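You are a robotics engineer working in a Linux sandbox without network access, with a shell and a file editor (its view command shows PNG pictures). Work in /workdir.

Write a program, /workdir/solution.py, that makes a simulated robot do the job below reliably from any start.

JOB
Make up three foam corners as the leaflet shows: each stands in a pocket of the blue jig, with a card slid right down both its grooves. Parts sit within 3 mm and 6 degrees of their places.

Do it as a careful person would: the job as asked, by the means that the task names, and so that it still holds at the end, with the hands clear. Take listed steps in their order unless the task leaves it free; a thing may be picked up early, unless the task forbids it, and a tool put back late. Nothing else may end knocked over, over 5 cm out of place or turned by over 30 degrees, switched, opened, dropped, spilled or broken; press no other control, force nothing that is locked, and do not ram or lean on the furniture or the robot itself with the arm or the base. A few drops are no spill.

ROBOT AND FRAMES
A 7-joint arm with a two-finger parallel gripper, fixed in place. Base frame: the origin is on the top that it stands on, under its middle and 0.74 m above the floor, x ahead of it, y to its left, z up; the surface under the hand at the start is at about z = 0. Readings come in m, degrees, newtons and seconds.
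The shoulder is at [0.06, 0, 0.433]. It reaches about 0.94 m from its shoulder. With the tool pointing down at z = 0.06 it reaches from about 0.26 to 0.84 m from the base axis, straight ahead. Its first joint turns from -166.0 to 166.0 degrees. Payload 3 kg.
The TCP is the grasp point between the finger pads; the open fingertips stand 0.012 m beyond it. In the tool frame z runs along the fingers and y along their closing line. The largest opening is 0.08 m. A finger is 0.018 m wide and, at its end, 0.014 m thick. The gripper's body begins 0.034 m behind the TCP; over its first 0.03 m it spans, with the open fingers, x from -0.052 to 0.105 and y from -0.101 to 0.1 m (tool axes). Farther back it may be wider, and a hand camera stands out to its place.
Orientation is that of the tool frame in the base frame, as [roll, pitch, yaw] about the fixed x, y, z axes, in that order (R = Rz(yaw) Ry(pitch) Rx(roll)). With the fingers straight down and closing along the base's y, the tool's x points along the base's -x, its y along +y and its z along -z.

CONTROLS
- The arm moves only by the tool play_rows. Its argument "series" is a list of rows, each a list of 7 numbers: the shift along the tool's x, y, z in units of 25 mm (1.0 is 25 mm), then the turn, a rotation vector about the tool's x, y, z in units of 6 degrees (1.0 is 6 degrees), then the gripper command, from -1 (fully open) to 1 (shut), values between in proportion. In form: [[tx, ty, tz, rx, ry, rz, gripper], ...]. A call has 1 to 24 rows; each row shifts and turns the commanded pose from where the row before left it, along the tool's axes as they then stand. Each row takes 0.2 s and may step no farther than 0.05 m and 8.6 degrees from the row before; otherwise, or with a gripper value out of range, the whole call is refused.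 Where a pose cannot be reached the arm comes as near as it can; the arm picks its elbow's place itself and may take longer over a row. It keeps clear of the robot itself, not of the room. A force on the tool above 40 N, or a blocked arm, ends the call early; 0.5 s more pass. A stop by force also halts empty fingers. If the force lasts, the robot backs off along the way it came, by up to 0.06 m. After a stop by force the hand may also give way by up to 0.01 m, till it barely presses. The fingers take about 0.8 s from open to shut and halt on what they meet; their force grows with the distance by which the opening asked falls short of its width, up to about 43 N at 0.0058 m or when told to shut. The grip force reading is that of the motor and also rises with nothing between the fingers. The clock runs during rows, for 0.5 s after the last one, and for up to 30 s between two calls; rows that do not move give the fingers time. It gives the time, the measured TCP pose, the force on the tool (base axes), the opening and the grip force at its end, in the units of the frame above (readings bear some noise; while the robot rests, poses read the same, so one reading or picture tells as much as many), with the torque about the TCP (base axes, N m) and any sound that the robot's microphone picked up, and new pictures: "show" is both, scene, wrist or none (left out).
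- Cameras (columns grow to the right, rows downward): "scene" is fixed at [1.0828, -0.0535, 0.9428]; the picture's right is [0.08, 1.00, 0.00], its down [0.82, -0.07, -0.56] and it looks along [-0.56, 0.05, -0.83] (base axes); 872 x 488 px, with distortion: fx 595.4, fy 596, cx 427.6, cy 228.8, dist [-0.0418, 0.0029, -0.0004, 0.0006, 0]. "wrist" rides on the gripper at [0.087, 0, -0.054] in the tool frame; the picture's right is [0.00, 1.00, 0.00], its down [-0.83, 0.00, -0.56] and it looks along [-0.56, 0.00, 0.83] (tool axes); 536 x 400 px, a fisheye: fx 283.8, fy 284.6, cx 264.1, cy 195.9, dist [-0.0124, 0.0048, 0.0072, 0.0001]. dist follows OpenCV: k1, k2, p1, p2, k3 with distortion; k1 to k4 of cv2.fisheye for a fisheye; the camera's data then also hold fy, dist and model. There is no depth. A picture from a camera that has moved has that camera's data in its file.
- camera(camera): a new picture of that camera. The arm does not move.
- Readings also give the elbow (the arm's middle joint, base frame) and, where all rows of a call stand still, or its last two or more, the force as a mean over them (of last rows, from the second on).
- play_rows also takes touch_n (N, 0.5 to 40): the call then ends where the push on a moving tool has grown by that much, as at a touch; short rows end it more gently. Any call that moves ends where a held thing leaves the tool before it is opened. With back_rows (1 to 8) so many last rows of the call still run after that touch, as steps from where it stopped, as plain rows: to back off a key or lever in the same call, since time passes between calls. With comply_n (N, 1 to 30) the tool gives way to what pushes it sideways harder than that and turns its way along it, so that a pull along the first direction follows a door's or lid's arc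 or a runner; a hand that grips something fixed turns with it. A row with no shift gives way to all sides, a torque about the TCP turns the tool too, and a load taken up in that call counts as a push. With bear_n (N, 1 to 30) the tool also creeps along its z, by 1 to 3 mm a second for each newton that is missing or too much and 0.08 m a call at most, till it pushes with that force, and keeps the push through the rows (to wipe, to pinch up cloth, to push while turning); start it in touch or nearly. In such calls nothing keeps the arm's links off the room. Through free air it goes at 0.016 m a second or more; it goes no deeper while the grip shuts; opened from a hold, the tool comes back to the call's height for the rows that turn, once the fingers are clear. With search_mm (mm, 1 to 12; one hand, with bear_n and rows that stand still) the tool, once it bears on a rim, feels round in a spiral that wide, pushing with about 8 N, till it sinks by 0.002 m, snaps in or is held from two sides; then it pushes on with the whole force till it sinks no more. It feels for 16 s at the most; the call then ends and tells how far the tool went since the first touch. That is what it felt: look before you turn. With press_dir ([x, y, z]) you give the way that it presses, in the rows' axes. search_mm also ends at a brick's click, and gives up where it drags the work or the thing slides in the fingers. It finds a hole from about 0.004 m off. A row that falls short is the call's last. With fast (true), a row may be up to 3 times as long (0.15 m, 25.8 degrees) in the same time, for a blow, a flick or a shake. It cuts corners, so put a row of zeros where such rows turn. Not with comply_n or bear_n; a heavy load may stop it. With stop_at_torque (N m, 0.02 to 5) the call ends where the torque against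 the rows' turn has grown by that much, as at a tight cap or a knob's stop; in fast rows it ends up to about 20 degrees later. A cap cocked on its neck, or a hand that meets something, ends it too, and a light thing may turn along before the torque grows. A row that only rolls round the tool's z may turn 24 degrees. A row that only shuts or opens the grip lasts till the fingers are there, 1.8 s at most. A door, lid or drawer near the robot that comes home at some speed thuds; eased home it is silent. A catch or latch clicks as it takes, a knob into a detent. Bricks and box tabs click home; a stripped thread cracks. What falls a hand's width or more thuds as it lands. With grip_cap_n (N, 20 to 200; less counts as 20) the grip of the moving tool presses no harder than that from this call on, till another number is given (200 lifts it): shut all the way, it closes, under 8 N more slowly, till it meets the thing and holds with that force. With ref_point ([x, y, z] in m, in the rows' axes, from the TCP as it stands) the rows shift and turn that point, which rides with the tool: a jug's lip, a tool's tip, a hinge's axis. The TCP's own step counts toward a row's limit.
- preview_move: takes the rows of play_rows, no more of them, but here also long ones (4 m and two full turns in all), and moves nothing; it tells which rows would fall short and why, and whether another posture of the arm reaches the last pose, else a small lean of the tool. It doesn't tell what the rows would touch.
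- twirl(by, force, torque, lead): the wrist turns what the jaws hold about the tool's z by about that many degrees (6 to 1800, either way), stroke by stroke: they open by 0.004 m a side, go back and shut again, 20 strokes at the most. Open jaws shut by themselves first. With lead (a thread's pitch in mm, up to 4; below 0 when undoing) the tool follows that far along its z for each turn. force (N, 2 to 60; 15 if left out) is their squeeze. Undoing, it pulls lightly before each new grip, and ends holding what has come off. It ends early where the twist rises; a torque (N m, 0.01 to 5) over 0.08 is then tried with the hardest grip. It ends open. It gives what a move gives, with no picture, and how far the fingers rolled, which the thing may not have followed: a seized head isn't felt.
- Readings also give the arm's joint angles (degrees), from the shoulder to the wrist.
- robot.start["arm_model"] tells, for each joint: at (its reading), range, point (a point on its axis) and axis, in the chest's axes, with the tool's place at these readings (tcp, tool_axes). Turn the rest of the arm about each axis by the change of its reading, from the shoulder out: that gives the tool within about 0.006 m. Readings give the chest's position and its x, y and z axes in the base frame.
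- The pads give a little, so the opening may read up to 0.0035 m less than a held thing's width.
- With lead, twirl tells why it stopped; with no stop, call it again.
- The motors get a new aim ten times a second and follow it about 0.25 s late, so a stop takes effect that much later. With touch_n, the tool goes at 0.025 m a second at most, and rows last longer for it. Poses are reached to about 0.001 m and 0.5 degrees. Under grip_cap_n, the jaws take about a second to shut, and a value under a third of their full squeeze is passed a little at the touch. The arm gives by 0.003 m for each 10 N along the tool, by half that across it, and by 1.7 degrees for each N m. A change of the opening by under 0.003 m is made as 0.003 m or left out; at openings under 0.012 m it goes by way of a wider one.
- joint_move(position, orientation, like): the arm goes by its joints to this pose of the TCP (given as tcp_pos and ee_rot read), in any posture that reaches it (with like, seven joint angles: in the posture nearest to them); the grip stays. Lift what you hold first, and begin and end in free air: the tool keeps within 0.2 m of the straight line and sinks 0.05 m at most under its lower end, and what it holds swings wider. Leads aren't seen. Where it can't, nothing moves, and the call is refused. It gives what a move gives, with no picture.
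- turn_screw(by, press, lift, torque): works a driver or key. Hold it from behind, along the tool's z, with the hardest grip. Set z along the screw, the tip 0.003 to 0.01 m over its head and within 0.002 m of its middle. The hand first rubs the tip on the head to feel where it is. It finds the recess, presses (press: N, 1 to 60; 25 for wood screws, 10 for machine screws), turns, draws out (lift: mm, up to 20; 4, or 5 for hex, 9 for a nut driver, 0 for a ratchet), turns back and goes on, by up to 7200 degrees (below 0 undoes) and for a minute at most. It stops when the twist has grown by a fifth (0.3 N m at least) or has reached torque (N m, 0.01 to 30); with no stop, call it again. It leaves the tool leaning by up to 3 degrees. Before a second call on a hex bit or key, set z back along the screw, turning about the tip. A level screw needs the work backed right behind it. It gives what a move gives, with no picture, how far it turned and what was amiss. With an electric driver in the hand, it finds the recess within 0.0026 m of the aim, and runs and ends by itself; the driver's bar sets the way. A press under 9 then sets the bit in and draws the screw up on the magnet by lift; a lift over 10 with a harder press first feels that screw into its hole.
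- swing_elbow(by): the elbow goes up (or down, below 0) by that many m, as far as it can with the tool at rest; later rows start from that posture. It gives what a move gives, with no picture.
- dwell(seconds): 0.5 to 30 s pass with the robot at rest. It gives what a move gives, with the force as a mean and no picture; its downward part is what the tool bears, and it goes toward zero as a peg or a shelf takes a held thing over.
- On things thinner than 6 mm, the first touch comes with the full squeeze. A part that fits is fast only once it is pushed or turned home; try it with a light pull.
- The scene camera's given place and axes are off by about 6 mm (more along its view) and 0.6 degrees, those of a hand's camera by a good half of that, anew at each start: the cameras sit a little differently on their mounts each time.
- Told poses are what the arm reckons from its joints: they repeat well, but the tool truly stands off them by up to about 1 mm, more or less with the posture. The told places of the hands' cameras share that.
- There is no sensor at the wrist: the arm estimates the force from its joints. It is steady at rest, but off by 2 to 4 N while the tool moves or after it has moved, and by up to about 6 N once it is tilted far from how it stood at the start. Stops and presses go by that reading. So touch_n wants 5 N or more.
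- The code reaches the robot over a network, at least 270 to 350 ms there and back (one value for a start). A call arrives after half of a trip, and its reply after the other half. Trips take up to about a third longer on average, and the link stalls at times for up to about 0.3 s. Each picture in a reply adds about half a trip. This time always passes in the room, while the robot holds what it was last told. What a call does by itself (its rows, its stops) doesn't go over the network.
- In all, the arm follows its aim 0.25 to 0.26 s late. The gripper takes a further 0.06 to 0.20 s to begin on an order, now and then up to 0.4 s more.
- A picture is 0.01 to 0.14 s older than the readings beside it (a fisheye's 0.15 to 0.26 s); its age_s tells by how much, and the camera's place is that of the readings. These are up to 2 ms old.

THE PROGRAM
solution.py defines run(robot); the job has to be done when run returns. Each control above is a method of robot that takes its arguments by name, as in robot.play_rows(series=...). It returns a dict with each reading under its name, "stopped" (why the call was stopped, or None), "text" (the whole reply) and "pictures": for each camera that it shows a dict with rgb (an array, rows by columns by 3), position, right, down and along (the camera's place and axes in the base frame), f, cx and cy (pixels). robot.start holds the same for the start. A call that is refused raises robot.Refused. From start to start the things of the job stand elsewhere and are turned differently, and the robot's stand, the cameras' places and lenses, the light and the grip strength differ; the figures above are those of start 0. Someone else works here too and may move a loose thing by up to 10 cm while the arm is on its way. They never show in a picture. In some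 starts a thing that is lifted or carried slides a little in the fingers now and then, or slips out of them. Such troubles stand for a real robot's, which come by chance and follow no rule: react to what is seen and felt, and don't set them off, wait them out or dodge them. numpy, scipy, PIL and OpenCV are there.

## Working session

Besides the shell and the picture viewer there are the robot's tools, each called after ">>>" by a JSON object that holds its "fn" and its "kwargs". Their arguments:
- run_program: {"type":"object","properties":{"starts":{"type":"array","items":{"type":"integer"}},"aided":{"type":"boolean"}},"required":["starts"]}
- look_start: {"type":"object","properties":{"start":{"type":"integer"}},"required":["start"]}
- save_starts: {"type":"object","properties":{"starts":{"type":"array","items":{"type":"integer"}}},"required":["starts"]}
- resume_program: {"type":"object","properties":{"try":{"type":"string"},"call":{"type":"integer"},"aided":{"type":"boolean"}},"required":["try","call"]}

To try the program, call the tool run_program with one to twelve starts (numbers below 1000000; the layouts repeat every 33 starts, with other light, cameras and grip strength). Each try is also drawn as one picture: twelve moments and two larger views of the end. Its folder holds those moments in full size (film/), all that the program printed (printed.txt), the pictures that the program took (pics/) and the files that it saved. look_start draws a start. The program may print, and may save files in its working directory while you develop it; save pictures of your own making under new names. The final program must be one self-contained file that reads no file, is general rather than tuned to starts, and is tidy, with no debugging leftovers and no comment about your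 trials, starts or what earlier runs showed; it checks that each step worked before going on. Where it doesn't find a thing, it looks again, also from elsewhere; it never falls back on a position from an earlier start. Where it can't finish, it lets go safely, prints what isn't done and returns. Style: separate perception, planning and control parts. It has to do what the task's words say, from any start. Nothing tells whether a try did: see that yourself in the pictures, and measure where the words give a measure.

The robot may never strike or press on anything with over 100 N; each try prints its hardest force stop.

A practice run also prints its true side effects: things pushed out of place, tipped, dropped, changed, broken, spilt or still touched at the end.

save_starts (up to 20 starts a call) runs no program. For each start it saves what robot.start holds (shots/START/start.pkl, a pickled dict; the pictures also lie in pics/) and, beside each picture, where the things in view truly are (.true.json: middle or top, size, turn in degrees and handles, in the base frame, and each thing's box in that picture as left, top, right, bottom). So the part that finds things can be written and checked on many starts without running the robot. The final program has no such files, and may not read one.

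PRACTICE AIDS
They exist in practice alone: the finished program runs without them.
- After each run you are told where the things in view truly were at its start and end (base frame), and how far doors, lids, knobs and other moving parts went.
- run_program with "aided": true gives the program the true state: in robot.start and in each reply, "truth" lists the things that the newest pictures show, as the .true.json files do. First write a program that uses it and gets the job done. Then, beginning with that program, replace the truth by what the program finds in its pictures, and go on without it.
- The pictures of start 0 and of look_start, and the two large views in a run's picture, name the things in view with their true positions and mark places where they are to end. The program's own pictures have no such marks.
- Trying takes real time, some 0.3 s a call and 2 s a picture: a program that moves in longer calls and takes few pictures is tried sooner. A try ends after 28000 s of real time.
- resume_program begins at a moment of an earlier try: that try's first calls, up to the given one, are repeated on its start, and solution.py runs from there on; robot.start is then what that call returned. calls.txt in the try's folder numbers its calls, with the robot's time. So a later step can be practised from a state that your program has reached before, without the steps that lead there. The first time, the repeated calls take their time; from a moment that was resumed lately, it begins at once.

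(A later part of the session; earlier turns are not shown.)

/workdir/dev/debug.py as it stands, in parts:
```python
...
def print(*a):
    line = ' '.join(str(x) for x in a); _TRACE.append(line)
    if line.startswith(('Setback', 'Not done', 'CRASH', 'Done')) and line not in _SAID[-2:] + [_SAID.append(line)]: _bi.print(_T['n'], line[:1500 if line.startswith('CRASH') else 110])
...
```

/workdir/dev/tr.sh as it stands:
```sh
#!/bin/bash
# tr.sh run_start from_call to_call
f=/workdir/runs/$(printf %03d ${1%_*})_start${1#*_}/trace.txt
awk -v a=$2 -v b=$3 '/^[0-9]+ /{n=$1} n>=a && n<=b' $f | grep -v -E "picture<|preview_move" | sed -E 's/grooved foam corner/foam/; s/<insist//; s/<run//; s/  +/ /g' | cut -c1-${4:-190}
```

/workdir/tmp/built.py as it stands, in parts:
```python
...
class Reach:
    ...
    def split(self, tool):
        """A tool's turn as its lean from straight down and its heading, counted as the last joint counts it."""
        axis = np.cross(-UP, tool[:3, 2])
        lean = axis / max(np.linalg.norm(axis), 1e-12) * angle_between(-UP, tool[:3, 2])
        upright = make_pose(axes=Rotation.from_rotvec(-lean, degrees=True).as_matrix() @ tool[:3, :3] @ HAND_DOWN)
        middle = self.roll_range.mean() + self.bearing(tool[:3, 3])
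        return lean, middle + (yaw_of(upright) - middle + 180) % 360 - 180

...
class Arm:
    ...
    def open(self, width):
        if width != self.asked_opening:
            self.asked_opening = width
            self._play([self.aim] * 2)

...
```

```bash
cd /workdir; dev/tr.sh 37_27 72 130 190 | grep -v -E "raise_elbow" | sed -E 's/out of reach.*/OOR/; s/ q\[[^]]*\]//'
```

```text
72 165s move<pick_card<face_wall n3 p[ 83.7 366.4 105.1] r[179.9, 0.0, 0.3] w0.4 F[-1.6, -0.7, -0.2] 
73 166s move<pick_card<face_wall n5 p[ 83.5 391.5 178.3] r[179.9, 0.1, 0.3] w0.4 F[-1.8, 0.0, 0.0] 
74 171s move<travel<face_wall n16 p[520.4 386.7 212.3] r[179.9, 0.0, -65.4] w0.4 F[-1.3, -0.4, -1.0] 
75 172s move<line_up<face_wall n1 p[520.2 386.8 212.5] r[179.9, 0.0, -65.3] w0.4 F[-1.3, -0.5, -1.1] 
 VIEW 19 wrist
 held card moved [ 5. -0.6 -1. ] [0. 0. 0.] err [ 2.8 -6.1 15.5] -0.3
 locate foam (505.8 368.4 13.6 y-155.1 t0.1) merit 0.92 moved [ 0.3 -0.1 -0. ] [-0.1 0.2 0.1] err [ 0.8 0.3 -0.4] -0.1
77 174s move<line_up<face_wall n1 p[517.9 392.9 195.9] r[-179.9, 0.2, -65.3] w0.4 F[-1.7, 0.0, 2.7] 
 VIEW 20 wrist
 held card moved [ 5.1 -0.6 -1. ] [0. 0. 0.] err [ 3.3 -6.4 15. ] -0.3
 locate foam (505.8 368.8 13.6 y-155.1 t0.2) merit 0.93 moved [-0.1 -0.4 -0. ] [0. 0.1 0. ] err [ 0.6 -0.3 -0.4] -0.1
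79 177s move<face_wall<advance n1 p[518.2 392.9 195.1] r[-179.8, 0.4, -65.3] w0.4 F[-1.0, -0.3, 4.9] 
80 179s feel<face_wall<advance n5 p[519. 393.4 192.2] r[-179.7, 0.2, -65.2] w0.4 F[-0.2, -0.7, 2.6] STOP stopped in row 5: the force on the tool changed by as much 
81 180s feel<face_wall<advance n1 p[517.6 392.7 193.4] r[-179.7, 0.0, -65.2] w0.4 F[-1.2, -0.6, -0.2] 
82 182s feel<face_wall<advance n6 p[517.7 393.3 192.7] r[-179.7, 0.1, -65.2] w0.4 F[-1.4, -0.1, 2.1] STOP stopped in row 5: the force on the tool changed by as much
83 183s move<face_wall<advance n1 p[518.9 394. 192.7] r[179.9, -0.1, -64.7] w0.4 F[-1.9, -0.4, 2.3] 
84 184s move<line_up<face_wall n1 p[516.8 392.6 194.9] r[179.9, -0.2, -64.7] w0.4 F[-1.5, 0.1, -0.6] 
 VIEW 21 wrist
 held card moved [-3.4 -0.5 0.8] [0. 0. 0.] err [ 1.2 -3.6 15.9] 0.3
 locate foam (505.9 369.0 13.9 y-155.4 t0.3) merit 0.75 moved [-0.2 -0.1 0.3] [ 0.1 0.1 -0.3] err [ 0.6 -0. -0.1] -0.4
86 187s move<face_wall<advance n1 p[521.7 383.9 191.5] r[-179.8, 0.2, -65.5] w0.4 F[-1.6, 1.5, 1.4] 
87 189s feel<face_wall<advance n5 p[523.3 383.4 190.9] r[-179.5, 0.5, -65.6] w0.4 F[-1.2, -0.6, 2.7] STOP stopped in row 5: the force on the tool changed by as much
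88 190s feel<face_wall<advance n1 p[521.5 383.5 193. ] r[-179.6, -0.3, -65.5] w0.4 F[-0.9, 0.4, -1.3] 
89 192s feel<face_wall<advance n6 p[522.7 384. 191.5] r[-179.6, -0.1, -65.5] w0.4 F[-1.5, -0.9, 1.1] STOP stopped in row 5: the force on the tool changed by as much
90 193s move<face_wall<advance n1 p[522.3 384.3 191.5] r[-179.8, -0.6, -65.5] w0.4 F[-0.8, -0.6, 2.6] 
91 194s move<line_up<face_wall n1 p[520.1 385.1 193.2] r[-179.8, -0.8, -65.6] w0.4 F[-0.9, -0.7, -0.6] 
 VIEW 22 wrist
 held card moved [-3.5 -0.8 0.8] [0. 0. 0.] err [ 0.5 -3.2 15.3] 0.5
 locate foam (505.4 368.6 13.8 y-155.2 t0.1) merit 0.92 moved [ 0.6 0.1 -0.1] [-0.2 -0.1 0.3] err [ 0.3 -0.5 -0.2] -0.2
93 196s move<face_wall<advance n1 p[520. 387. 191.6] r[-179.7, 0.0, -65.0] w0.4 F[-1.5, -0.5, 2.4] 
94 198s feel<face_wall<advance n5 p[520.4 388.1 191.5] r[-179.6, 0.5, -65.1] w0.4 F[-1.2, -0.6, 2.9] STOP stopped in row 5: the force on the tool changed by as much
95 200s feel<face_wall<advance n1 p[519.4 386.6 193.1] r[180.0, 0.2, -65.1] w0.4 F[-1.0, -0.6, 0.0] 
96 202s feel<face_wall<advance n7 p[520.9 387.1 191.6] r[179.8, 0.1, -65.1] w0.4 F[-1.5, -0.4, 1.1] STOP stopped in row 6: the force on the tool changed by as much 
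97 203s move<face_wall<advance n1 p[520.6 387.2 191.6] r[-179.9, -0.1, -65.0] w0.4 F[-1.6, -0.6, 1.9] 
Setback: the card doesn't go into its groove.
98 204s move<travel<withdraw n1 p[521.1 387.6 224.5] r[-179.8, -0.3, -65.1] w0.4 F[-2.3, 1.1, -0.1] 
99 206s move<travel<face_wall n5 p[520.8 384.6 212.4] r[-179.9, -0.3, -65.1] w0.4 F[-1.7, -1.1, -0.6] 
100 207s move<line_up<face_wall n1 p[521.2 385.6 212.5] r[-179.9, -0.3, -65.1] w0.4 F[-1.5, -1.4, -0.7] 
 VIEW 23 wrist
 held card moved [-3.9 -0.8 0.9] [0. 0. 0.] err [ 1. -3.4 15.3] -0.1
 locate foam (505.5 368.2 14.1 y-155.2 t0.3) merit 0.82 moved [0.1 0.4 0.2] [-0. 0.1 0. ] err [0.3 0.1 0.1] -0.2
102 210s move<line_up<face_wall n1 p[520.8 384.5 194.3] r[-179.4, 0.1, -65.1] w0.4 F[-1.4, -0.1, 0.4] 
 VIEW 24 wrist
 held card moved [-4. -0.7 0.9] [0. 0. 0.] err [ 0.6 -3.2 15.2] -0.1
 locate foam (505.3 368.4 13.9 y-155.2 t0.3) merit 0.87 moved [ 0.1 -0.2 -0.2] [-0.1 -0. -0. ] err [ 0.1 0.2 -0.1] -0.2
104 212s move<face_wall<advance n1 p[520.6 384.2 191.5] r[-179.8, 0.4, -65.6] w0.4 F[-2.1, 0.8, 0.4] 
105 214s feel<face_wall<advance n5 p[521.1 384.3 191.1] r[-179.7, 0.5, -65.6] w0.4 F[-1.3, 0.9, 0.2] STOP stopped in row 5: the force on the tool changed by as much
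106 215s feel<face_wall<advance n1 p[520.7 384.7 193.1] r[-179.8, 0.4, -65.2] w0.4 F[-0.7, 0.6, -0.6] 
107 217s feel<face_wall<advance n6 p[521.8 385. 190.9] r[-179.5, 0.5, -65.0] w0.4 F[-1.0, -0.2, 1.6] STOP stopped in row 5: the force on the tool changed by as much
108 218s move<face_wall<advance n1 p[522.3 384.5 191. ] r[180.0, -0.2, -65.0] w0.4 F[-1.5, 0.3, 2.9] 
109 219s move<line_up<face_wall n1 p[520.2 383.1 192.8] r[180.0, -0.5, -65.1] w0.4 F[-0.9, 0.0, 0.1] 
 VIEW 25 wrist
 held card moved [-5.4 -0.6 1.3] [0. 0. 0.] err [ 0.8 -2.1 16.4] -0.0
 locate foam (505.2 367.7 13.8 y-155.0 t0.3) merit 0.93 moved [ 0.3 0.6 -0. ] [0. 0. 0.2] err [ 0.1 -0.5 -0.2] 0.0
111 222s move<face_wall<advance n1 p[521.7 380.4 190.9] r[-179.9, 0.2, -65.0] w0.4 F[-0.8, 1.1, 0.6] 
112 224s feel<face_wall<advance n5 p[522.7 381. 190.5] r[-179.8, 0.2, -65.0] w0.4 F[-0.8, -0.2, 1.3] STOP stopped in row 4: the force on the tool changed by as much
113 225s feel<face_wall<advance n1 p[522.1 380.2 192.1] r[-179.9, 0.1, -65.0] w0.4 F[-0.9, -0.1, -1.7] 
114 227s feel<face_wall<advance n6 p[522.4 379.9 190.1] r[-179.8, 0.2, -65.0] w0.4 F[-1.3, -0.3, 1.3] STOP stopped in row 6: the force on the tool changed by as muc
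115 228s move<face_wall<advance n1 p[522.7 381.4 190.4] r[-179.9, 0.1, -65.0] w0.4 F[-1.5, -0.8, 0.5] 
116 229s move<line_up<face_wall n1 p[520.9 382.2 192.9] r[-179.9, 0.1, -65.0] w0.4 F[-0.8, 0.0, -0.6] 
 VIEW 26 wrist
 held card moved [-5.2 -0.8 1.3] [0. 0. 0.] err [ 1.3 -3.4 16.3] 0.0
 locate foam (505.1 368.0 13.9 y-155.2 t0.3) merit 0.92 moved [-0. -0.3 0.1] [-0.1 -0. -0.2] err [ 0. -0.2 -0.1] -0.2
118 232s move<face_wall<advance n1 p[520.8 385. 191.4] r[-179.8, 0.2, -65.5] w0.4 F[-2.1, -0.1, 1.1] 
119 234s feel<face_wall<advance n5 p[521.3 385. 190.6] r[-179.6, 0.7, -65.5] w0.4 F[-0.6, 0.1, 1.3] STOP stopped in row 5: the force on the tool changed by as much 
120 235s feel<face_wall<advance n1 p[520.8 384.9 192.4] r[-179.7, 0.0, -65.5] w0.4 F[-1.1, -0.8, -1.5] 
121 236s feel<face_wall<advance n6 p[521.4 385. 191.1] r[-180.0, -0.2, -65.0] w0.4 F[0.0, -0.2, 0.5] STOP stopped in row 5: the force on the tool changed by as much
122 238s move<face_wall<advance n1 p[521.3 384.9 190.9] r[-179.5, 0.2, -65.0] w0.4 F[0.0, -0.5, 1.0] 
Setback: the card doesn't go into its groove.
123 239s move<travel<withdraw n1 p[521.4 385.2 224.7] r[-179.6, 0.1, -65.0] w0.4 F[-1.1, -1.0, -1.8] 
124 241s move<travel<face_wall n5 p[520.8 383.2 212.4] r[-179.6, 0.1, -65.5] w0.0 F[-0.6, -0.2, -1.0] 
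125 241s move<line_up<face_wall n1 p[520.9 382.7 212. ] r[-179.6, 0.1, -65.5] w0.0 F[-0.6, -0.3, -1.3] STOP stopped in row 1: the held thing left the tool; the comm
Setback DROP card [521. 383. 212.]
Setback: stopped in row 1: the held thing left the tool; the commanded pose is now the measured one.
126 242s move<travel<withdraw n1 p[520.4 382.7 224.5] r[-179.6, 0.1, -65.5] w0.0 F[-1.1, 0.5, -0.8] 
127 247s move<travel<look_at n19 p[456.9 384.9 189.7] r[179.9, 5.7, 159.7] w0.0 F[-0.4, -0.6, 0.0] 
 VIEW 27 wrist
 locate corner jig (407.9 319.8 -0.3 y-155.4 t0.0) merit 0.95 moved [ 0.1 -0.2 -0.3] [ 0. -0. -0.] err [ 0.9 -0.1 -0.3] -0.4
 locate foam (506.2 368.8 13.7 y-155.1 t0.0) merit 0.76 moved [-1.3 -0.3 0. ] [-0. -0. 0.1] err [ 1.2 -0.1 -0.3] -0.1
129 251s move<travel<look_at n6 p[454. 362. 190.4] r[179.9, 5.7, -175.3] w0.0 F[0.5, -0.6, -1.1] 
 VIEW 28 wrist
 locate corner jig (407.6 320.1 0.1 y-155.2 t0.1) merit 0.84 moved [ 0.1 -0.3 0.1] [-0. 0. 0.2] err [0.6 0.1 0.1] -0.2
 locate foam (505.6 368.9 14.2 y-155.1 t0.1) merit 0.69 moved [-0.9 -0.6 -0. ] [-0. -0. 0.1] err [ 0.6 -0.1 0.2] -0.1
```

```bash
cd /workdir; dev/tr.sh 37_27 64 72 190 | grep -v -E "raise_elbow" | sed -E 's/out of reach.*/OOR/; s/ q\[[^]]*\]//'; python3 dev/show.py 37_27 "[18,19,20,21,25,27]" 3 1 None; sed -n 184,250p src/c_find.py
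```

```text
64 147s open<pick_card<face_wall n2 p[456.9 384.8 190.1] r[179.9, 5.5, 159.6] w22.5 F[-1.1, -1.0, -1.0] 
65 153s move<travel<pick_card n24 p[137.9 361.9 190.3] r[-179.7, -1.0, -28.2] w22.5 F[-0.6, -0.8, -1.0] 
66 154s move<travel<pick_card n4 p[ 84.3 357.7 190.1] r[-180.0, 0.0, 0.5] w22.5 F[-1.2, -0.3, -0.8] 
 VIEW 18 wrist
 locate card stand (125.6 287.1 -0.2 y0.0 t0.0) merit 0.82 moved [ 0.2 0.3 -0.2] [ 0. -0. -0.] err [ 0.6 0.1 -0.2] 0.0
68 157s move<pick_card<face_wall n2 p[ 83.1 341.9 115.2] r[179.9, 0.0, -0.2] w22.5 F[-0.7, -0.8, -0.7] 
69 160s feel<pick_card<face_wall n9 p[ 83.5 342.1 80.3] r[179.9, 0.0, -0.2] w22.5 F[-0.9, -0.9, 0.8] 
70 161s pinch<take<pinch_card n2 p[ 83.5 342. 80.5] r[179.9, 0.0, 0.3] w1.5 F[-0.7, -1.2, 1.2] 
71 163s move<slide_stand<pick_card n4 p[ 83.4 366.9 80.4] r[179.7, 0.0, 0.2] w1.5 F[-1.4, -1.2, 0.1] 
72 165s move<pick_card<face_wall n3 p[ 83.7 366.4 105.1] r[179.9, 0.0, 0.3] w0.4 F[-1.6, -0.7, -0.2] 
def line_start(ridge, pixels, least):
    """The pixel where a thin line begins that runs on to the strip's end; None if there is no such line."""
    column = np.maximum(ridge[len(ridge) // 2:], 0).mean(axis=0).argmax()
    if not 8 <= column < ridge.shape[1] - 8:
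        return None
    strength = ridge[:, column - 4:column + 5].max(axis=1)
    present = strength > least
    row = int((np.cumsum(~present) - np.cumsum(present)).argmax())
    if present[row:].mean() < 0.6 or not 8 <= row < len(ridge) - 30:
        return None
    rising = np.clip(strength[row - 8:row + 8] / np.median(strength[row + 6:row + 24]), 0, 1)
    weights = np.maximum(ridge[row + 4:row + 40, column - 8:column + 9], 0).sum(axis=0)
    middle = weights @ pixels[row + 7, column - 8:column + 9] / weights.sum()
    return middle + (0.5 - rising.sum()) * (pixels[1, 0] - pixels[0, 0])


def card_tip(view, card):
    """The pixel of the near low corner of a card in the fingers, which is seen edge on."""
    strip, pixels = strip_along(view, *transform(card, [CARD_TIP, (CARD_TIP + CARD_SHOULDER) / 2]), 40)
    return line_start(ridge_of(np.maximum(strip[..., 0] - strip[..., 2], 0), 13), pixels, 9)


def card_heel(view, card):
    """The pixel of the far top corner of a card in the fingers."""
    strip, pixels = strip_along(view, *transform(card, [CARD_HEEL, CARD_SHOULDER]), 14)
    levels = np.log(strip + 8)
    brown, dark = ridge_of(levels[..., 0] - levels[..., 2], 10), ridge_of(-levels[..., 1], 10)
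    return line_start(np.minimum(np.maximum(brown, 0.4 * dark), 0.3), pixels, 0.12)


def fit_held_card(view, card):
    """A held card's pose, shifted so that its corners lie where the picture shows them; None if it doesn't show."""
    tip, heel = card_tip(view, card), card_heel(view, card)
    if tip is None:
        return None

    def misses(shift, heel):
        shown = view.project(transform(card, np.array([CARD_TIP, CARD_HEEL]) + shift * MM))
        sliding = [shift[2], 2.5] if heel is None else [shift[2] / 6, shown[1, 1] - heel[1]]
        return np.r_[(shown[0] - tip) / 0.4, shift[:2] / [1.5, 3], sliding]

    fits = [least_squares(misses, np.zeros(3), args=[pixel]) for pixel in (None, heel)]
    return card @ make_pose(min(fits, key=lambda fit: fit.cost).x * MM)


def groove_shows(view, foam, groove):
    """Whether a view looks at the open side of a groove."""
    return transform(inverse(foam @ GROOVES[groove]), view.eye)[1] < -0.03


def card_stands_proud(view, foam, groove):
    """How far the card in a groove stands above its place; None if no card shows there."""
    heights = np.arange(60, 170) * MM
    points = np.array([[[x * MM, MM, z] for z in heights] for x in (-8, -4, 0, 4, 8)])
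    pixels = view.project(transform(foam @ GROOVES[groove], points))
    kraft = np.median(view.sample(view.colour("dull kraft"), pixels) * view.frames(pixels), axis=0) > 0.5
    if kraft[:15].mean() < 0.6:
        return None
    return heights[8 + np.convolve(kraft[8:], np.ones(3))[2:].argmin()] - MM / 2 - CARD_HEIGHT


class Eyes:
    """Takes pictures and knows how the hand's camera sits."""

    def __init__(self, arm, start):
        wrist, scene = start["pictures"]["wrist"], start["pictures"]["scene"]
        self.arm = arm
```

View /workdir/tmp/a.png

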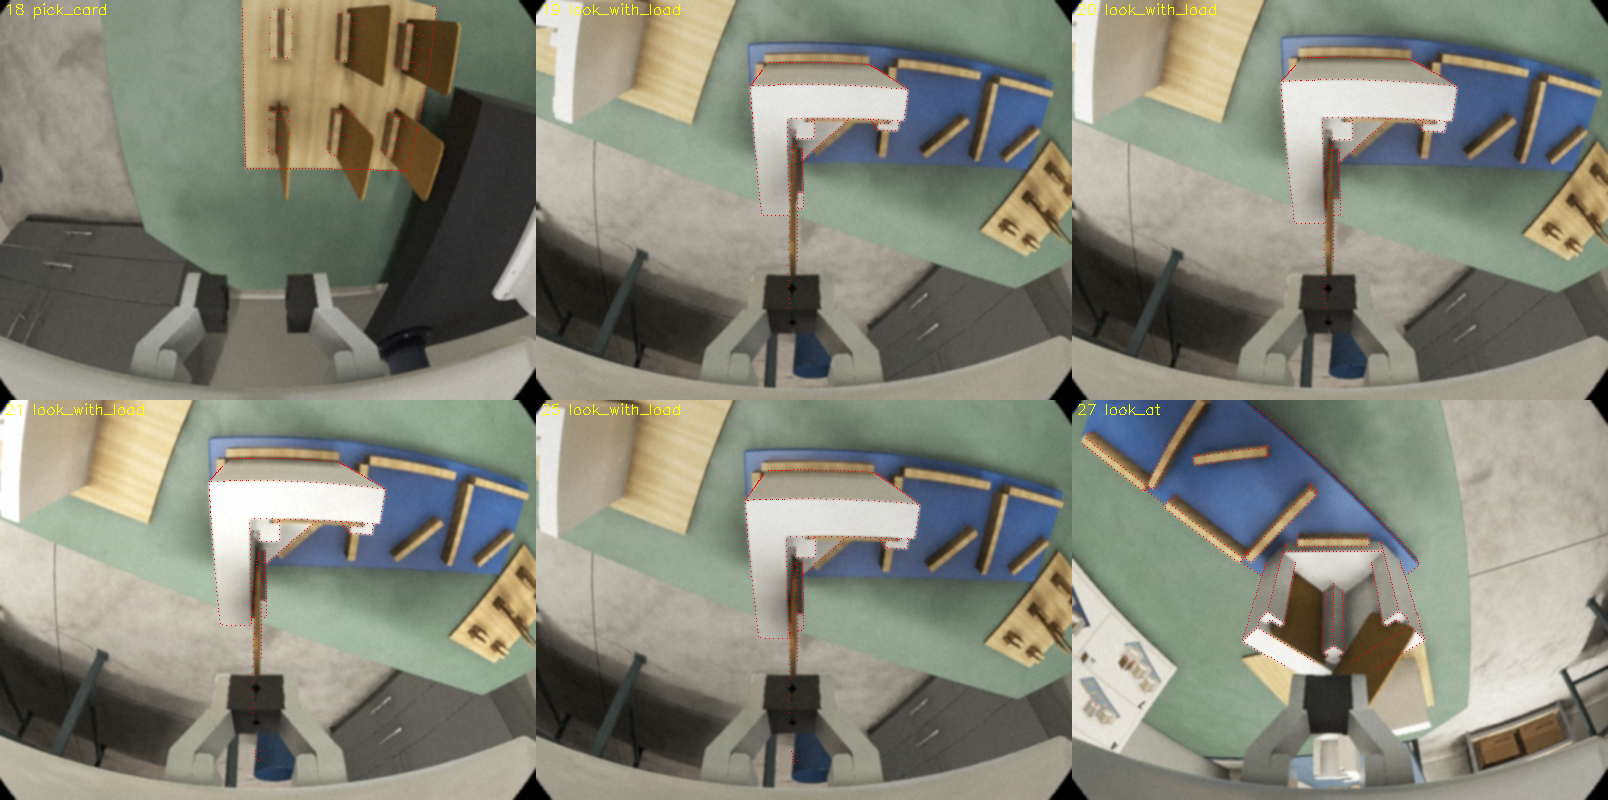

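```bash
cd /workdir; cat > dev/topen.py <<'E'
import glob,re,collections,numpy as np
rows=[]
for f in sorted(glob.glob('runs/0[1-9]*/trace.txt')):
    w=None; wp=None
    for l in open(f):
        m=re.match(r'(\d+) \d+s (\S+) .* w([\d.]+) F',l)
        if m:
            w=float(m[3]); n=m[1]; who=m[2]
            if who.startswith('pinch'): wp=w
        m=re.match(r'\s+held card moved \[([^\]]*)\] \[([^\]]*)\]\s+err \[([^\]]*)\]',l)
        if m: rows.append((f.split('/')[1],n,wp,w,np.array(m[1].split(),float),np.array(m[3].split(),float)))
        m=re.match(r'\s+held card None\s+err \[([^\]]*)\]',l)
        if m: rows.append((f.split('/')[1],n,wp,w,None,np.array(m[1].split(),float)))
print(len(rows), collections.Counter((r[2],r[3]) for r in rows).most_common(30))
last=None
for r in rows:
    true_slide = (0 if r[4] is None else r[4][2]) - r[5][2]
    if (abs(true_slide)>3.5 or r[3]<1.3) and (r[0],round(true_slide/3))!=last:
        print(r[0],r[1],'pinch',r[2],'now',r[3],'fit',r[4],'err',r[5],'slide %.1f'%true_slide); last=(r[0],round(true_slide/3))
E
python3 dev/topen.py | cut -c1-400 | head -60
```

```text
597 [((1.5, 1.5), 281), ((1.4, 1.4), 154), ((1.6, 1.6), 52), ((3.3, 2.2), 39), ((7.1, 2.4), 37), ((1.7, 1.7), 12), ((1.5, 0.4), 8), ((0.5, 0.5), 3), ((1.6, 0.8), 2), ((1.4, 0.7), 2), ((1.6, 0.4), 2), ((1.4, 0.6), 2), ((3.3, 3.3), 1), ((0.9, 0.9), 1), ((1.1, 1.5), 1)]
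014_start26 77 pinch 1.5 now 1.5 fit [ 0.5 -0.   1.9] err [ 1.6  0.1 -3.1] slide 5.0
015_start0 65 pinch 1.6 now 0.8 fit [-0.9 -0.9 -3.2] err [ 0.2  1.3 -0.2] slide -3.0
015_start0 67 pinch 1.6 now 0.8 fit [-0.8  0.1 -0.3] err [ 1.8  0.9 -0.1] slide -0.2
015_start13 167 pinch 1.5 now 1.5 fit [-0.2  0.   0.2] err [  4.2   3.8 -11.5] slide 11.7
019_start15 257 pinch 1.5 now 1.5 fit None err [11.2  6.8 -4.5] slide 4.5
019_start15 259 pinch 1.5 now 1.5 fit None err [10.9  6.2 -4. ] slide 4.0
019_start15 269 pinch 1.5 now 1.5 fit None err [13.1  8.3 -5.4] slide 5.4
028_start2 185 pinch 0.5 now 0.5 fit [ 7.2 -1.1 -1.4] err [ 7.   0.  16.7] slide -18.1
029_start4 166 pinch 0.9 now 0.9 fit None err [-0.4  0.4 -0.1] slide 0.1
035_start23 80 pinch 1.4 now 0.7 fit [-0.2 -0.1 -3.6] err [ 0.2  0.8 -0.2] slide -3.4
037_start27 76 pinch 1.5 now 0.4 fit [ 5.  -0.6 -1. ] err [ 2.8 -6.1 15.5] slide -16.5
037_start27 78 pinch 1.5 now 0.4 fit [ 5.1 -0.6 -1. ] err [ 3.3 -6.4 15. ] slide -16.0
037_start29 226 pinch 1.6 now 0.4 fit [ 3.9 -0.2 -0.8] err [ 2.  -4.9 11.7] slide -12.5
037_start30 132 pinch 1.4 now 0.6 fit [ 2.3  0.  -0.5] err [2.  0.3 3.9] slide -4.4
```

```bash
cd /workdir; dev/tr.sh 37_27 130 400 175 | grep -v -E "raise_elbow|VIEW|^[0-9]+ [0-9]+s move<travel<look_at|line_up|feel<face_wall|move<face_wall|release|held card" | sed -E 's/ F\[[^]]*\]//; s/out of reach.*/OOR/; s/ q\[[^]]*\]//; s/ r\[[^]]*\]//' | awk '!/find / || /merit 0.[5-9]/' | sed -n '1,12p;48,150p'
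```

```text
 locate corner jig (407.6 320.1 0.1 y-155.2 t0.1) merit 0.84 moved [ 0.1 -0.3 0.1] [-0. 0. 0.2] err [0.6 0.1 0.1] -0.2
 locate foam (505.6 368.9 14.2 y-155.1 t0.1) merit 0.69 moved [-0.9 -0.6 -0. ] [-0. -0. 0.1] err [ 0.6 -0.1 0.2] -0.1
 locate corner jig (407.8 319.8 -0.2 y-155.3 t0.1) merit 0.87 moved [-0. 0.4 -0.2] [ 0.1 0.1 -0.1] err [ 0.8 -0.2 -0.2] -0.3
 locate foam (506.1 368.8 13.9 y-155.1 t0.1) merit 0.79 moved [-1.2 -0.3 0. ] [-0. -0. 0.1] err [ 1. -0.2 -0.1] -0.1
 OFFSET 0 [ 0.2 -0.3 0. ] [-0. -0. 0.2] {1: 44, 0: 1}
134 264s move<travel<press_card n24 p[521.3 389.1 189.7] w0.0 
135 265s move<travel<press_card n1 p[521.9 389. 180.5] w0.0 
137 270s feel<press_card<advance n24 p[522.2 392.9 164.3] w0.0 STOP stopped in row 15: the force on the to
138 271s feel<press_card<advance n1 p[521.4 391.9 165.9] w0.0 
139 274s feel<press_card<advance n21 p[522.8 395.4 162.7] w0.0 STOP stopped in row 8: the force on the too
140 275s move<press_card<advance n1 p[521.6 394.6 191. ] w0.0 
 locate corner jig (408.1 319.9 -0.4 y-155.3 t0.0) merit 0.95 moved [-0.3 0. -0.4] [ 0. -0. -0.1] err [ 1.1 -0.1 -0.4] -0.3
172 366s feel<press_card<advance n22 p[524.6 392.3 165.2] w0.0 STOP stopped in row 8: the force on the tool
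173 368s feel<press_card<advance n1 p[523.8 391.1 166.5] w0.0 
174 370s feel<press_card<advance n22 p[524.3 393.3 164. ] w0.0 STOP stopped in row 8: the force on the tool
175 371s move<press_card<advance n1 p[524.1 391.1 191.9] w0.0 
 locate corner jig (408.0 319.8 -0.5 y-155.4 t0.0) merit 0.94 moved [-0.3 -0.1 -0.5] [ 0. -0. -0.] err [ 1.1 -0.2 -0.5] -0.4
 locate foam (507.5 368.3 13.5 y-155.6 t0.0) merit 0.73 moved [-0.2 -0.1 0. ] [-0. -0. -0.] err [ 0.5 0.4 -0.5] -0.6
 OFFSET 0 [-0.7 0.4 0. ] [-0. -0. -0.2] {1: 34, 0: 1}
178 383s move<travel<press_card n23 p[522.8 387.7 169.6] w0.0 
179 386s feel<press_card<advance n22 p[523.4 392.2 165.1] w0.0 STOP stopped in row 8: the force on the tool
180 387s feel<press_card<advance n1 p[523.6 390.9 166.6] w0.0 
181 389s feel<press_card<advance n22 p[523.3 392.5 164.5] w0.0 STOP stopped in row 7: the force on the tool
182 390s move<press_card<advance n1 p[522.9 390.8 193. ] w0.0 
 locate corner jig (407.9 319.7 -0.4 y-155.4 t0.1) merit 0.94 moved [ 0.2 0. -0.4] [ 0. -0. -0.] err [ 0.9 -0.3 -0.4] -0.4
 locate foam (507.3 368.3 13.6 y-155.6 t0.1) merit 0.75 moved [0.2 0. 0. ] [-0. -0. -0.1] err [ 0.4 0.3 -0.4] -0.6
 OFFSET 0 [-0.8 0.4 0. ] [-0. -0. -0.3] {1: 34, 0: 1}
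185 402s move<travel<press_card n23 p[522.8 388.3 169. ] w0.0 
186 405s feel<press_card<advance n22 p[522.7 389.9 165.7] w0.0 STOP stopped in row 8: the force on the too
187 406s feel<press_card<advance n1 p[523.1 388. 167.6] w0.0 
188 408s feel<press_card<advance n22 p[524.6 392.1 165.9] w0.0 STOP stopped in row 8: the force on the too
189 410s move<press_card<advance n1 p[523.6 390.9 194. ] w0.0 
 locate corner jig (407.9 319.7 -0.2 y-155.3 t0.0) merit 0.95 moved [-0.1 -0. -0.2] [ 0. -0. 0.] err [ 0.9 -0.3 -0.2] -0.3
 locate foam (507.5 368.2 13.8 y-155.5 t0.0) merit 0.77 moved [-0.1 0.1 0. ] [-0. -0. 0.1] err [ 0.5 0.3 -0.2] -0.5
 OFFSET 0 [-0.8 0.5 0. ] [-0. -0. -0.2] {1: 34, 0: 1}
192 422s move<travel<press_card n23 p[523.3 388.4 169.6] w0.0 
193 424s feel<press_card<advance n23 p[524.4 391.6 166.3] w0.0 STOP stopped in row 8: the force on the too
194 425s feel<press_card<advance n1 p[524. 390.6 167.4] w0.0 
195 428s feel<press_card<advance n22 p[524.4 392.5 165.1] w0.0 STOP stopped in row 8: the force on the too
196 429s move<press_card<advance n1 p[524.3 390.4 193.4] w0.0 
 locate corner jig (407.9 319.6 -0.2 y-155.4 t0.0) merit 0.94 moved [ 0. 0.1 -0.2] [ 0. -0. -0.] err [ 0.9 -0.4 -0.2] -0.4
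 locate foam (507.3 368.2 13.8 y-155.5 t0.0) merit 0.76 moved [ 0.2 -0.1 0. ] [-0. -0. 0.] err [ 0.3 0.3 -0.2] -0.5
 OFFSET 0 [-0.7 0.3 0. ] [-0. -0. -0.2] {1: 34, 0: 1}
199 441s move<travel<press_card n23 p[522.4 388.8 168.8] w0.0 
200 443s feel<press_card<advance n22 p[524. 392.8 165.4] w0.0 STOP stopped in row 8: the force on the too
201 444s feel<press_card<advance n1 p[523.8 391.8 166.7] w0.0 
202 447s feel<press_card<advance n22 p[523.9 393.8 163.6] w0.0 STOP stopped in row 8: the force on the too
203 448s move<press_card<advance n1 p[522.8 391.2 192.4] w0.0 
 locate corner jig (407.6 319.8 -0.3 y-155.4 t0.1) merit 0.94 moved [ 0.2 -0.3 -0.3] [ 0. -0. -0.] err [ 0.6 -0.2 -0.3] -0.4
 locate foam (507.0 368.5 13.6 y-155.5 t0.1) merit 0.76 moved [ 0.2 -0.4 0. ] [-0. -0. -0.] err [ 0. 0.5 -0.4] -0.5
 OFFSET 0 [-0.8 0.3 0. ] [-0. -0. -0.2] {1: 34, 0: 1}
206 460s move<travel<press_card n23 p[522. 388.2 169.1] w0.0 
207 463s feel<press_card<advance n22 p[523.7 392.5 165.2] w0.0 STOP stopped in row 8: the force on the tool
208 464s feel<press_card<advance n1 p[523.3 391.3 166.9] w0.0 
209 466s feel<press_card<advance n22 p[523.6 392.8 164.3] w0.0 STOP stopped in row 8: the force on the tool
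210 467s move<press_card<advance n1 p[523.4 390.7 192.5] w0.0 
 locate corner jig (407.9 319.8 -0.6 y-155.3 t0.0) merit 0.94 moved [-0.3 0.1 -0.6] [ 0. -0. 0.] err [ 0.9 -0.2 -0.6] -0.3
 locate foam (507.4 368.5 13.4 y-155.5 t0.0) merit 0.74 moved [-0.3 0.2 0. ] [-0. -0. 0.] err [ 0.4 0.5 -0.6] -0.5
 OFFSET 0 [-0.8 0.4 0. ] [-0. -0. -0.2] {1: 34, 0: 1}
213 479s move<travel<press_card n23 p[523.6 388.4 169.4] w0.0 
214 482s feel<press_card<advance n23 p[523.5 390. 166.5] w0.0 STOP stopped in row 8: the force on the tool 
215 483s feel<press_card<advance n1 p[523.4 388.2 167.9] w0.0 
216 485s feel<press_card<advance n22 p[524.3 392.9 165.4] w0.0 STOP stopped in row 8: the force on the tool
217 486s move<press_card<advance n1 p[523.4 391.6 193.6] w0.0 
 locate corner jig (407.8 319.6 -0.4 y-155.3 t0.0) merit 0.93 moved [ 0.2 0.1 -0.4] [ 0. -0. 0.] err [ 0.8 -0.4 -0.4] -0.3
 locate foam (507.4 368.1 13.6 y-155.6 t0.0) merit 0.76 moved [0.2 0.3 0. ] [-0. -0. -0.1] err [ 0.4 0.1 -0.4] -0.6
 OFFSET 0 [-0.8 0.6 0. ] [-0. -0. -0.3] {1: 36, 0: 1}
220 498s move<travel<press_card n23 p[523. 387.5 170.9] w0.0 
221 502s feel<press_card<advance n23 p[522.1 392.9 157.1] w0.0 STOP stopped in row 12: the force on the too
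222 503s feel<press_card<advance n1 p[522.5 391.3 159. ] w0.0 
223 505s feel<press_card<advance n18 p[522.4 395.3 157. ] w0.0 STOP stopped in row 7: the force on the tool
224 506s move<press_card<advance n1 p[521.9 394.1 185.2] w0.0 
 locate corner jig (407.9 319.7 -0.3 y-155.4 t0.0) merit 0.94 moved [-0.1 -0.1 -0.3] [ 0. -0. -0.] err [ 0.9 -0.3 -0.3] -0.4
 locate foam (506.3 370.7 13.7 y-155.4 t0.0) merit 0.72 moved [-0.1 -2.8 0.1] [-0. -0. 0.3] err [ 0.3 -0.3 -0.3] -0.4
 OFFSET 0 [-0.8 -2.2 0.1] [-0. -0. -0.] {1: 38, 0: -1}
 grasp (0, 0, 0, 'spare 230.0')
227 515s open<grip_corner<centre_corner n2 p[458.6 384.6 189.1] w46.2 
228 518s move<travel<grip_corner n11 p[511.8 334.4 152.5] w46.2 
 locate foam (505.8 370.9 13.6 y-155.4 t0.2) merit 0.75 moved [ 0.4 -0.3 -0.1] [-0.1 -0.1 -0. ] err [-0.1 -0.1 -0.4] -0.4
230 521s move<grip_corner<centre_corner n1 p[511. 334.1 137.4] w46.2 
231 524s feel<grip_corner<centre_corner n9 p[512.2 334.5 117.1] w46.2 STOP stopped in row 8: the force on the 
232 525s feel<grip_corner<centre_corner n1 p[510.6 334. 119. ] w46.2 
233 526s feel<grip_corner<centre_corner n5 p[511.2 334.3 117.8] w46.2 STOP stopped in row 4: the force on th
Setback: the fingers met something on the way to the corner.
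234 528s move<withdraw n4 p[509.8 334.2 156.3] w46.2 
235 529s move<travel<withdraw n3 p[510.7 335.1 224.7] w46.2 
 locate corner jig (407.9 319.7 -0.3 y-155.4 t0.0) merit 0.96 moved [-0. 0.1 -0.3] [ 0. -0. 0.] err [ 0.9 -0.3 -0.3] -0.4
 locate foam (506.3 370.6 13.7 y-155.6 t0.1) merit 0.69 moved [0. 0.1 0.1] [-0. -0. -0.2] err [ 0.3 -0.4 -0.3] -0.6
 OFFSET 0 [-0.7 -2.2 0.1] [-0. -0. -0.2] {1: 37, 0: -1}
 grasp (0, 0, 0, 'spare 230.1')
238 536s move<travel<grip_corner n11 p[510.7 334.8 153.2] w46.2 
 locate foam (505.9 371.1 14.0 y-155.3 t0.1) merit 0.77 moved [ 0.2 -0.7 0.3] [-0.1 -0.1 0.3] err [-0. 0.1 -0. ] -0.3
240 539s move<grip_corner<centre_corner n1 p[510.8 335. 138.5] w46.2 
241 542s feel<grip_corner<centre_corner n9 p[512.1 335.2 118.9] w46.2 STOP stopped in row 8: the force on the
242 543s feel<grip_corner<centre_corner n1 p[510.6 334.8 121.4] w46.2 
243 544s feel<grip_corner<centre_corner n5 p[511.9 334.8 118. ] w46.2 STOP stopped in row 3: the force on the
Setback: the fingers met something on the way to the corner.
244 546s move<withdraw n5 p[510.9 334.9 157.8] w46.2 
245 548s move<travel<withdraw n3 p[510.8 335.6 225.2] w46.2 
 locate corner jig (407.9 319.7 -0.2 y-155.4 t0.1) merit 0.94 moved [-0. -0.1 -0.2] [ 0. -0. -0.] err [ 0.9 -0.3 -0.2] -0.4
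 locate foam (506.3 370.6 13.8 y-155.7 t0.1) merit 0.72 moved [-0. 0. 0.1] [-0. -0. -0.2] err [ 0.3 -0.3 -0.2] -0.7
 OFFSET 0 [-0.8 -2.1 0.1] [-0. -0. -0.3] {1: 36, 0: -1}
 grasp (0, 0, 0, 'spare 230.1')
248 555s move<travel<grip_corner n11 p[510.8 334.3 153.3] w46.2 
 locate foam (505.8 370.8 13.8 y-155.4 t0.2) merit 0.71 moved [ 0.4 -0.4 0. ] [-0.1 -0.1 0.3] err [-0.1 -0.1 -0.2] -0.4
250 558s move<grip_corner<centre_corner n1 p[510.3 334.9 137.8] w46.2 
251 560s feel<grip_corner<centre_corner n9 p[510.4 334.1 119. ] w46.2 STOP stopped in row 7: the force on the
252 561s feel<grip_corner<centre_corner n1 p[510.2 334.2 122.5] w46.2 
253 563s feel<grip_corner<centre_corner n5 p[511.6 334.4 116.8] w46.2 STOP stopped in row 4: the force on the 
254 564s feel<grip_corner<centre_corner n1 p[509.9 334.6 119.6] w46.2 
255 566s feel<grip_corner<centre_corner n5 p[511. 334.3 117.5] w46.2 STOP stopped in row 4: the force on the 
Setback: the fingers met something on the way to the corner.
256 568s move<withdraw n5 p[510.5 334.9 156.8] w46.2 
257 569s move<travel<withdraw n3 p[511. 334.9 224.5] w46.2 
 find foam (876.4 230.7 5.1 y-99.7 t3.7) merit 0.90 err [ 0.5 1. -0. ] 0.3 1.0s
```

```bash
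cd /workdir; dev/tr.sh 37_27 257 425 185 | grep -v -E "raise_elbow|^[0-9]+ [0-9]+s move<travel<look_at|line_up|feel<face_wall|move<face_wall|release|held card|locate corner jig|OFFSET|locate foam" | sed -E 's/ F\[[^]]*\]//; s/out of reach.*/OOR/; s/ q\[[^]]*\]//; s/ r\[[^]]*\]//' | awk '!/find / || /merit 0.[4-9]/' | awk '/VIEW/{v=$2; next} {print (v?"v"v" ":"") $0; v=""}' | head -90
```

```text
257 569s move<travel<withdraw n3 p[511. 334.9 224.5] w46.2 
v48  find foam (876.4 230.7 5.1 y-99.7 t3.7) merit 0.90 err [ 0.5 1. -0. ] 0.3 1.0s
 find foam (740.2 375.9 5.8 y92.5 t0.8) merit 0.85 err [ 1.6 0.7 -0.2] -0.5 1.0s
 grasp (1, 3, 0, 'spare 26.2')
260 576s move<travel<grip_corner n8 p[751.2 341.3 144.2] w46.2 
v49 262 579s move<grip_corner<lift_corner n1 p[750.2 340.8 129.7] w46.2 
263 582s feel<grip_corner<lift_corner n9 p[750.5 340.8 94.9] w46.2 
264 584s pinch<take<grip_corner n2 p[750.5 340.9 95.1] w19.6 
265 586s move<lift_corner<pick_corner n5 p[751.2 340.4 137.2] w19.6 
v50 267 592s move<carry_corner<seat_corner n24 p[504.1 243.7 137.6] w0.0 STOP stopped in row 20: the held thing left the
Setback DROP foam [504. 244. 138.]
Setback: stopped in row 20: the held thing left the tool; the commanded pose is now the measured one.
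268 594s move<withdraw n5 p[504. 243.5 177.8] w0.0 
269 596s move<travel<withdraw n3 p[503.3 243.6 224.9] w0.0 
v53 Done stray corner v3/53 0.89 t0 err [0. 0.8 0.4] -0.2 [([879, 229, 55], 6)]
 grasp (0, 0, 0, 'spare 315.2')
279 622s open<grip_corner<lift_corner n2 p[414.2 296.9 270. ] w46.2 
280 625s move<travel<grip_corner n9 p[477.1 213. 138.9] w46.2 
v54 283 629s move<grip_corner<lift_corner n1 p[478.2 213.7 124.1] w46.2 
284 632s feel<grip_corner<lift_corner n9 p[478.2 213.9 89. ] w46.2 
285 634s pinch<take<grip_corner n2 p[478. 213.5 89.4] w19.6 
286 636s move<lift_corner<pick_corner n5 p[477.4 213.2 136.7] w19.6 
v55 288 641s move<carry_corner<seat_corner n14 p[407. 284.3 139.9] w19.6 
v57 293 648s move<seat_corner<fetch_corner n1 p[406.7 285. 125.8] w19.6 
294 650s feel<seat_corner<fetch_corner n6 p[406. 284.4 103.8] w19.6 
v59 300 661s open<pick_card<face_wall n2 p[354.2 337.5 190.5] w21.7 
301 667s move<travel<pick_card n24 p[202. 340.5 190. ] w21.7 
302 669s move<travel<pick_card n4 p[176.9 339.9 189.8] w21.7 
v60  locate card stand (123.7 310.0 -0.1 y-1.0 t0.0) merit 0.49 moved [-1.8 -2. -0.1] [-0. -0. -1.1] err [ -0.3 -23. -0.1] -0.0
v61  find card stand (124.6 333.5 -0.3 y179.0 t0.0) merit 0.62 err [ 0.6 0.5 -0.3] 0.0 2.4s
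v62  find card stand (123.9 333.3 -0.9 y-1.0 t0.0) merit 0.91 2.7s
v63  find card stand (123.8 333.4 -0.6 y179.0 t0.0) merit 0.43 err [-0.2 0.4 -0.6] 0.0 2.5s
v64  find card stand (122.9 336.2 -3.8 y179.2 t0.3) merit 0.40 err [-1.2 3.2 -3.8] 0.2 3.0s
v66  find card stand (125.0 333.6 -0.4 y179.0 t0.0) merit 0.59 err [ 1. 0.6 -0.4] 0.0 2.6s
v67  find card stand (122.8 336.3 -3.6 y179.2 t0.4) merit 0.40 err [-1.3 3.3 -3.6] 0.2 2.9s
v71  find card stand (122.7 336.3 -3.4 y179.2 t0.3) merit 0.40 2.8s
Setback: the card stand is nowhere to be seen.
v72 334 763s move<travel<pick_card n24 p[202.3 339.5 190.7] w21.7 
335 765s move<travel<pick_card n4 p[177.1 340.6 189.7] w21.7 
v73  locate card stand (123.8 309.9 -0.1 y-1.1 t0.0) merit 0.45 moved [-1.7 -2.1 -0.1] [ 0. -0. -1.1] err [ -0.2 -23.1 -0.1] -0.1
v74  find card stand (124.7 333.6 -0.3 y179.0 t0.0) merit 0.62 err [ 0.7 0.6 -0.3] 0.0 2.3s
v75  find card stand (123.8 333.2 -0.8 y-0.9 t0.0) merit 0.89 2.6s
v76  find card stand (124.0 333.5 -0.7 y179.0 t0.0) merit 0.44 err [-0. 0.5 -0.7] 0.0 2.4s
v77  find card stand (120.8 338.4 -0.9 y179.9 t0.4) merit 0.43 err [-3.2 5.4 -0.9] 0.9 2.9s
v79  find card stand (124.7 333.7 -0.4 y179.0 t0.0) merit 0.58 err [ 0.7 0.7 -0.4] 0.0 2.8s
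v80  find card stand (120.9 338.4 -1.0 y179.9 t0.4) merit 0.43 err [-3.2 5.3 -1. ] 0.9 3.3s
v84  find card stand (122.6 336.3 -3.4 y179.2 t0.3) merit 0.40 3.5s
Setback: the card stand is nowhere to be seen.
v85 364 857s move<travel<pick_card n24 p[202.3 339.4 189.7] w21.7 
365 859s move<travel<pick_card n4 p[177.3 339.9 190.4] w21.7 
v86  locate card stand (123.5 305.4 -0.2 y-0.9 t0.0) merit 0.53 moved [-2. -6.6 -0.2] [-0. -0. -0.9] err [ -0.5 -27.6 -0.2] 0.1
367 862s move<pick_card<face_wall n3 p[165.8 304. 115.2] w21.7 
368 865s feel<pick_card<face_wall n9 p[166.3 305.2 82.4] w21.7 STOP stopped in row 9: the force on the tool changed by
369 866s feel<pick_card<face_wall n1 p[165.9 304. 84.8] w21.7 
370 867s feel<pick_card<face_wall n2 p[165.1 303.9 80.1] w21.7 
371 869s pinch<take<pinch_card n2 p[165.1 304.2 80.2] w0.0 
Setback: the fingers found no card in the slot.
372 871s move<withdraw n5 p[165.2 304.2 119.7] w0.0 
373 872s move<travel<withdraw n2 p[177.3 339.8 190. ] w0.0 
374 873s move<travel<withdraw n1 p[177.8 340.4 225.3] w0.0 
v90  locate card stand (123.8 303.4 -0.1 y-0.9 t0.0) merit 0.55 moved [ 0.3 -2.1 -0.1] [ 0. -0. -0.] err [ -0.2 -29.6 -0.1] 0.1
Done stray g card v3/90 0.77 t178 err [ 0.3 -0.3 2.7] -5 [([166, 335, 47], 4), ([165, 275, 47], 4), ([526, 381, 125], 50)]
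 plan_drag None 0.0s
 plan_shove ('(29.1 341.5 58.0 y0.0 t180.0)', '(118.9 336.8 58.0 y0.0 t180.0)', ()) 0.4s
386 905s move<travel<shove n1 p[110.1 356.3 210.1] w0.0 
387 907s move<travel<shove n6 p[ 29.5 341.3 115.3] w0.0 
388 910s feel<shove<nudge_card n12 p[ 29. 341.6 58.1] w0.0 
389 915s feel<shove<nudge_card n19 p[118.5 336.8 57.6] w0.0 
390 916s move<back_up<shove n3 p[118.8 337.1 77.8] w0.0 
v93  locate card stand (123.8 303.4 -0.0 y-0.9 t0.0) merit 0.58 moved [ 0.1 0.1 -0. ] [ 0. -0. 0.] err [ -0.2 -29.6 -0. ] 0.1
Done stray g card v3/93 0.65 t90 err [-21.1 -2.5 12.5] [([203, 335, 47], 4), ([165, 275, 47], 4), ([526, 381, 125], 50)]
v94 Done stray g card v4/94 0.62 t91 err [-18.6 -2.9 12.3] [([203, 335, 47], 4), ([165, 275, 47], 4), ([526, 381, 125], 50)]
v95 Done stray g card v5/95 0.68 t90 err [-15.9 0.9 11.7] [([203, 335, 47], 4), ([165, 275, 47], 4), ([526, 381, 125], 50)]
 plan_drag None 0.0s
 plan_shove ('(256.0 323.8 40.0 y0.0 t180.0)', '(166.0 324.1 40.0 y0.0 t180.0)', ()) 0.2s
404 966s move<travel<shove n24 p[247.4 339.1 193. ] w0.0 
405 969s move<travel<shove n7 p[255.3 323.6 114.6] w0.0 
406 973s feel<shove<nudge_card n15 p[255.9 324.6 42.1] w0.0 
407 978s feel<shove<nudge_card n18 p[173.9 324.5 41.9] w0.0 STOP stopped in row 18: the force on the tool changed by a
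408 979s feel<shove<nudge_card n1 p[177.2 325.2 41.7] w0.0 
409 980s feel<shove<nudge_card n3 p[168.7 325.3 42.5] w0.0 STOP stopped in row 3: the force on the tool changed by as
410 982s feel<shove<nudge_card n1 p[171.4 325.2 42.9] w0.0 
411 983s feel<shove<nudge_card n2 p[168.7 324.8 42.3] w0.0 STOP stopped in row 2: the force on the tool changed by as
412 984s move<back_up<shove n2 p[169.2 324.4 61.3] w0.0 
v98  locate card stand (124.1 303.1 -0.0 y0.1 t0.0) merit 0.11 moved [ 0.3 -0.3 -0. ] [-0. -0. 1.] err [ 85.1 -27.9 -0. ] 0.1
Done stray g card v3/98 0.67 t3 err [-0. -0.8 7.4] 1. [([82, 274, 47], 4), ([526, 381, 125], 50), ([64, 333, 47], 4)]
v99 Done stray g card v4/99 0.71 t177 err [ 0. -0.8 6.8] 24 [([82, 274, 47], 4), ([526, 381, 125], 50), ([64, 333, 47], 4)]
 plan_drag None 0.0s
 plan_shove None 0.0s
424 1018s open<pick_card<face_wall n2 p[110.5 356.4 210.1] w22.0 
```

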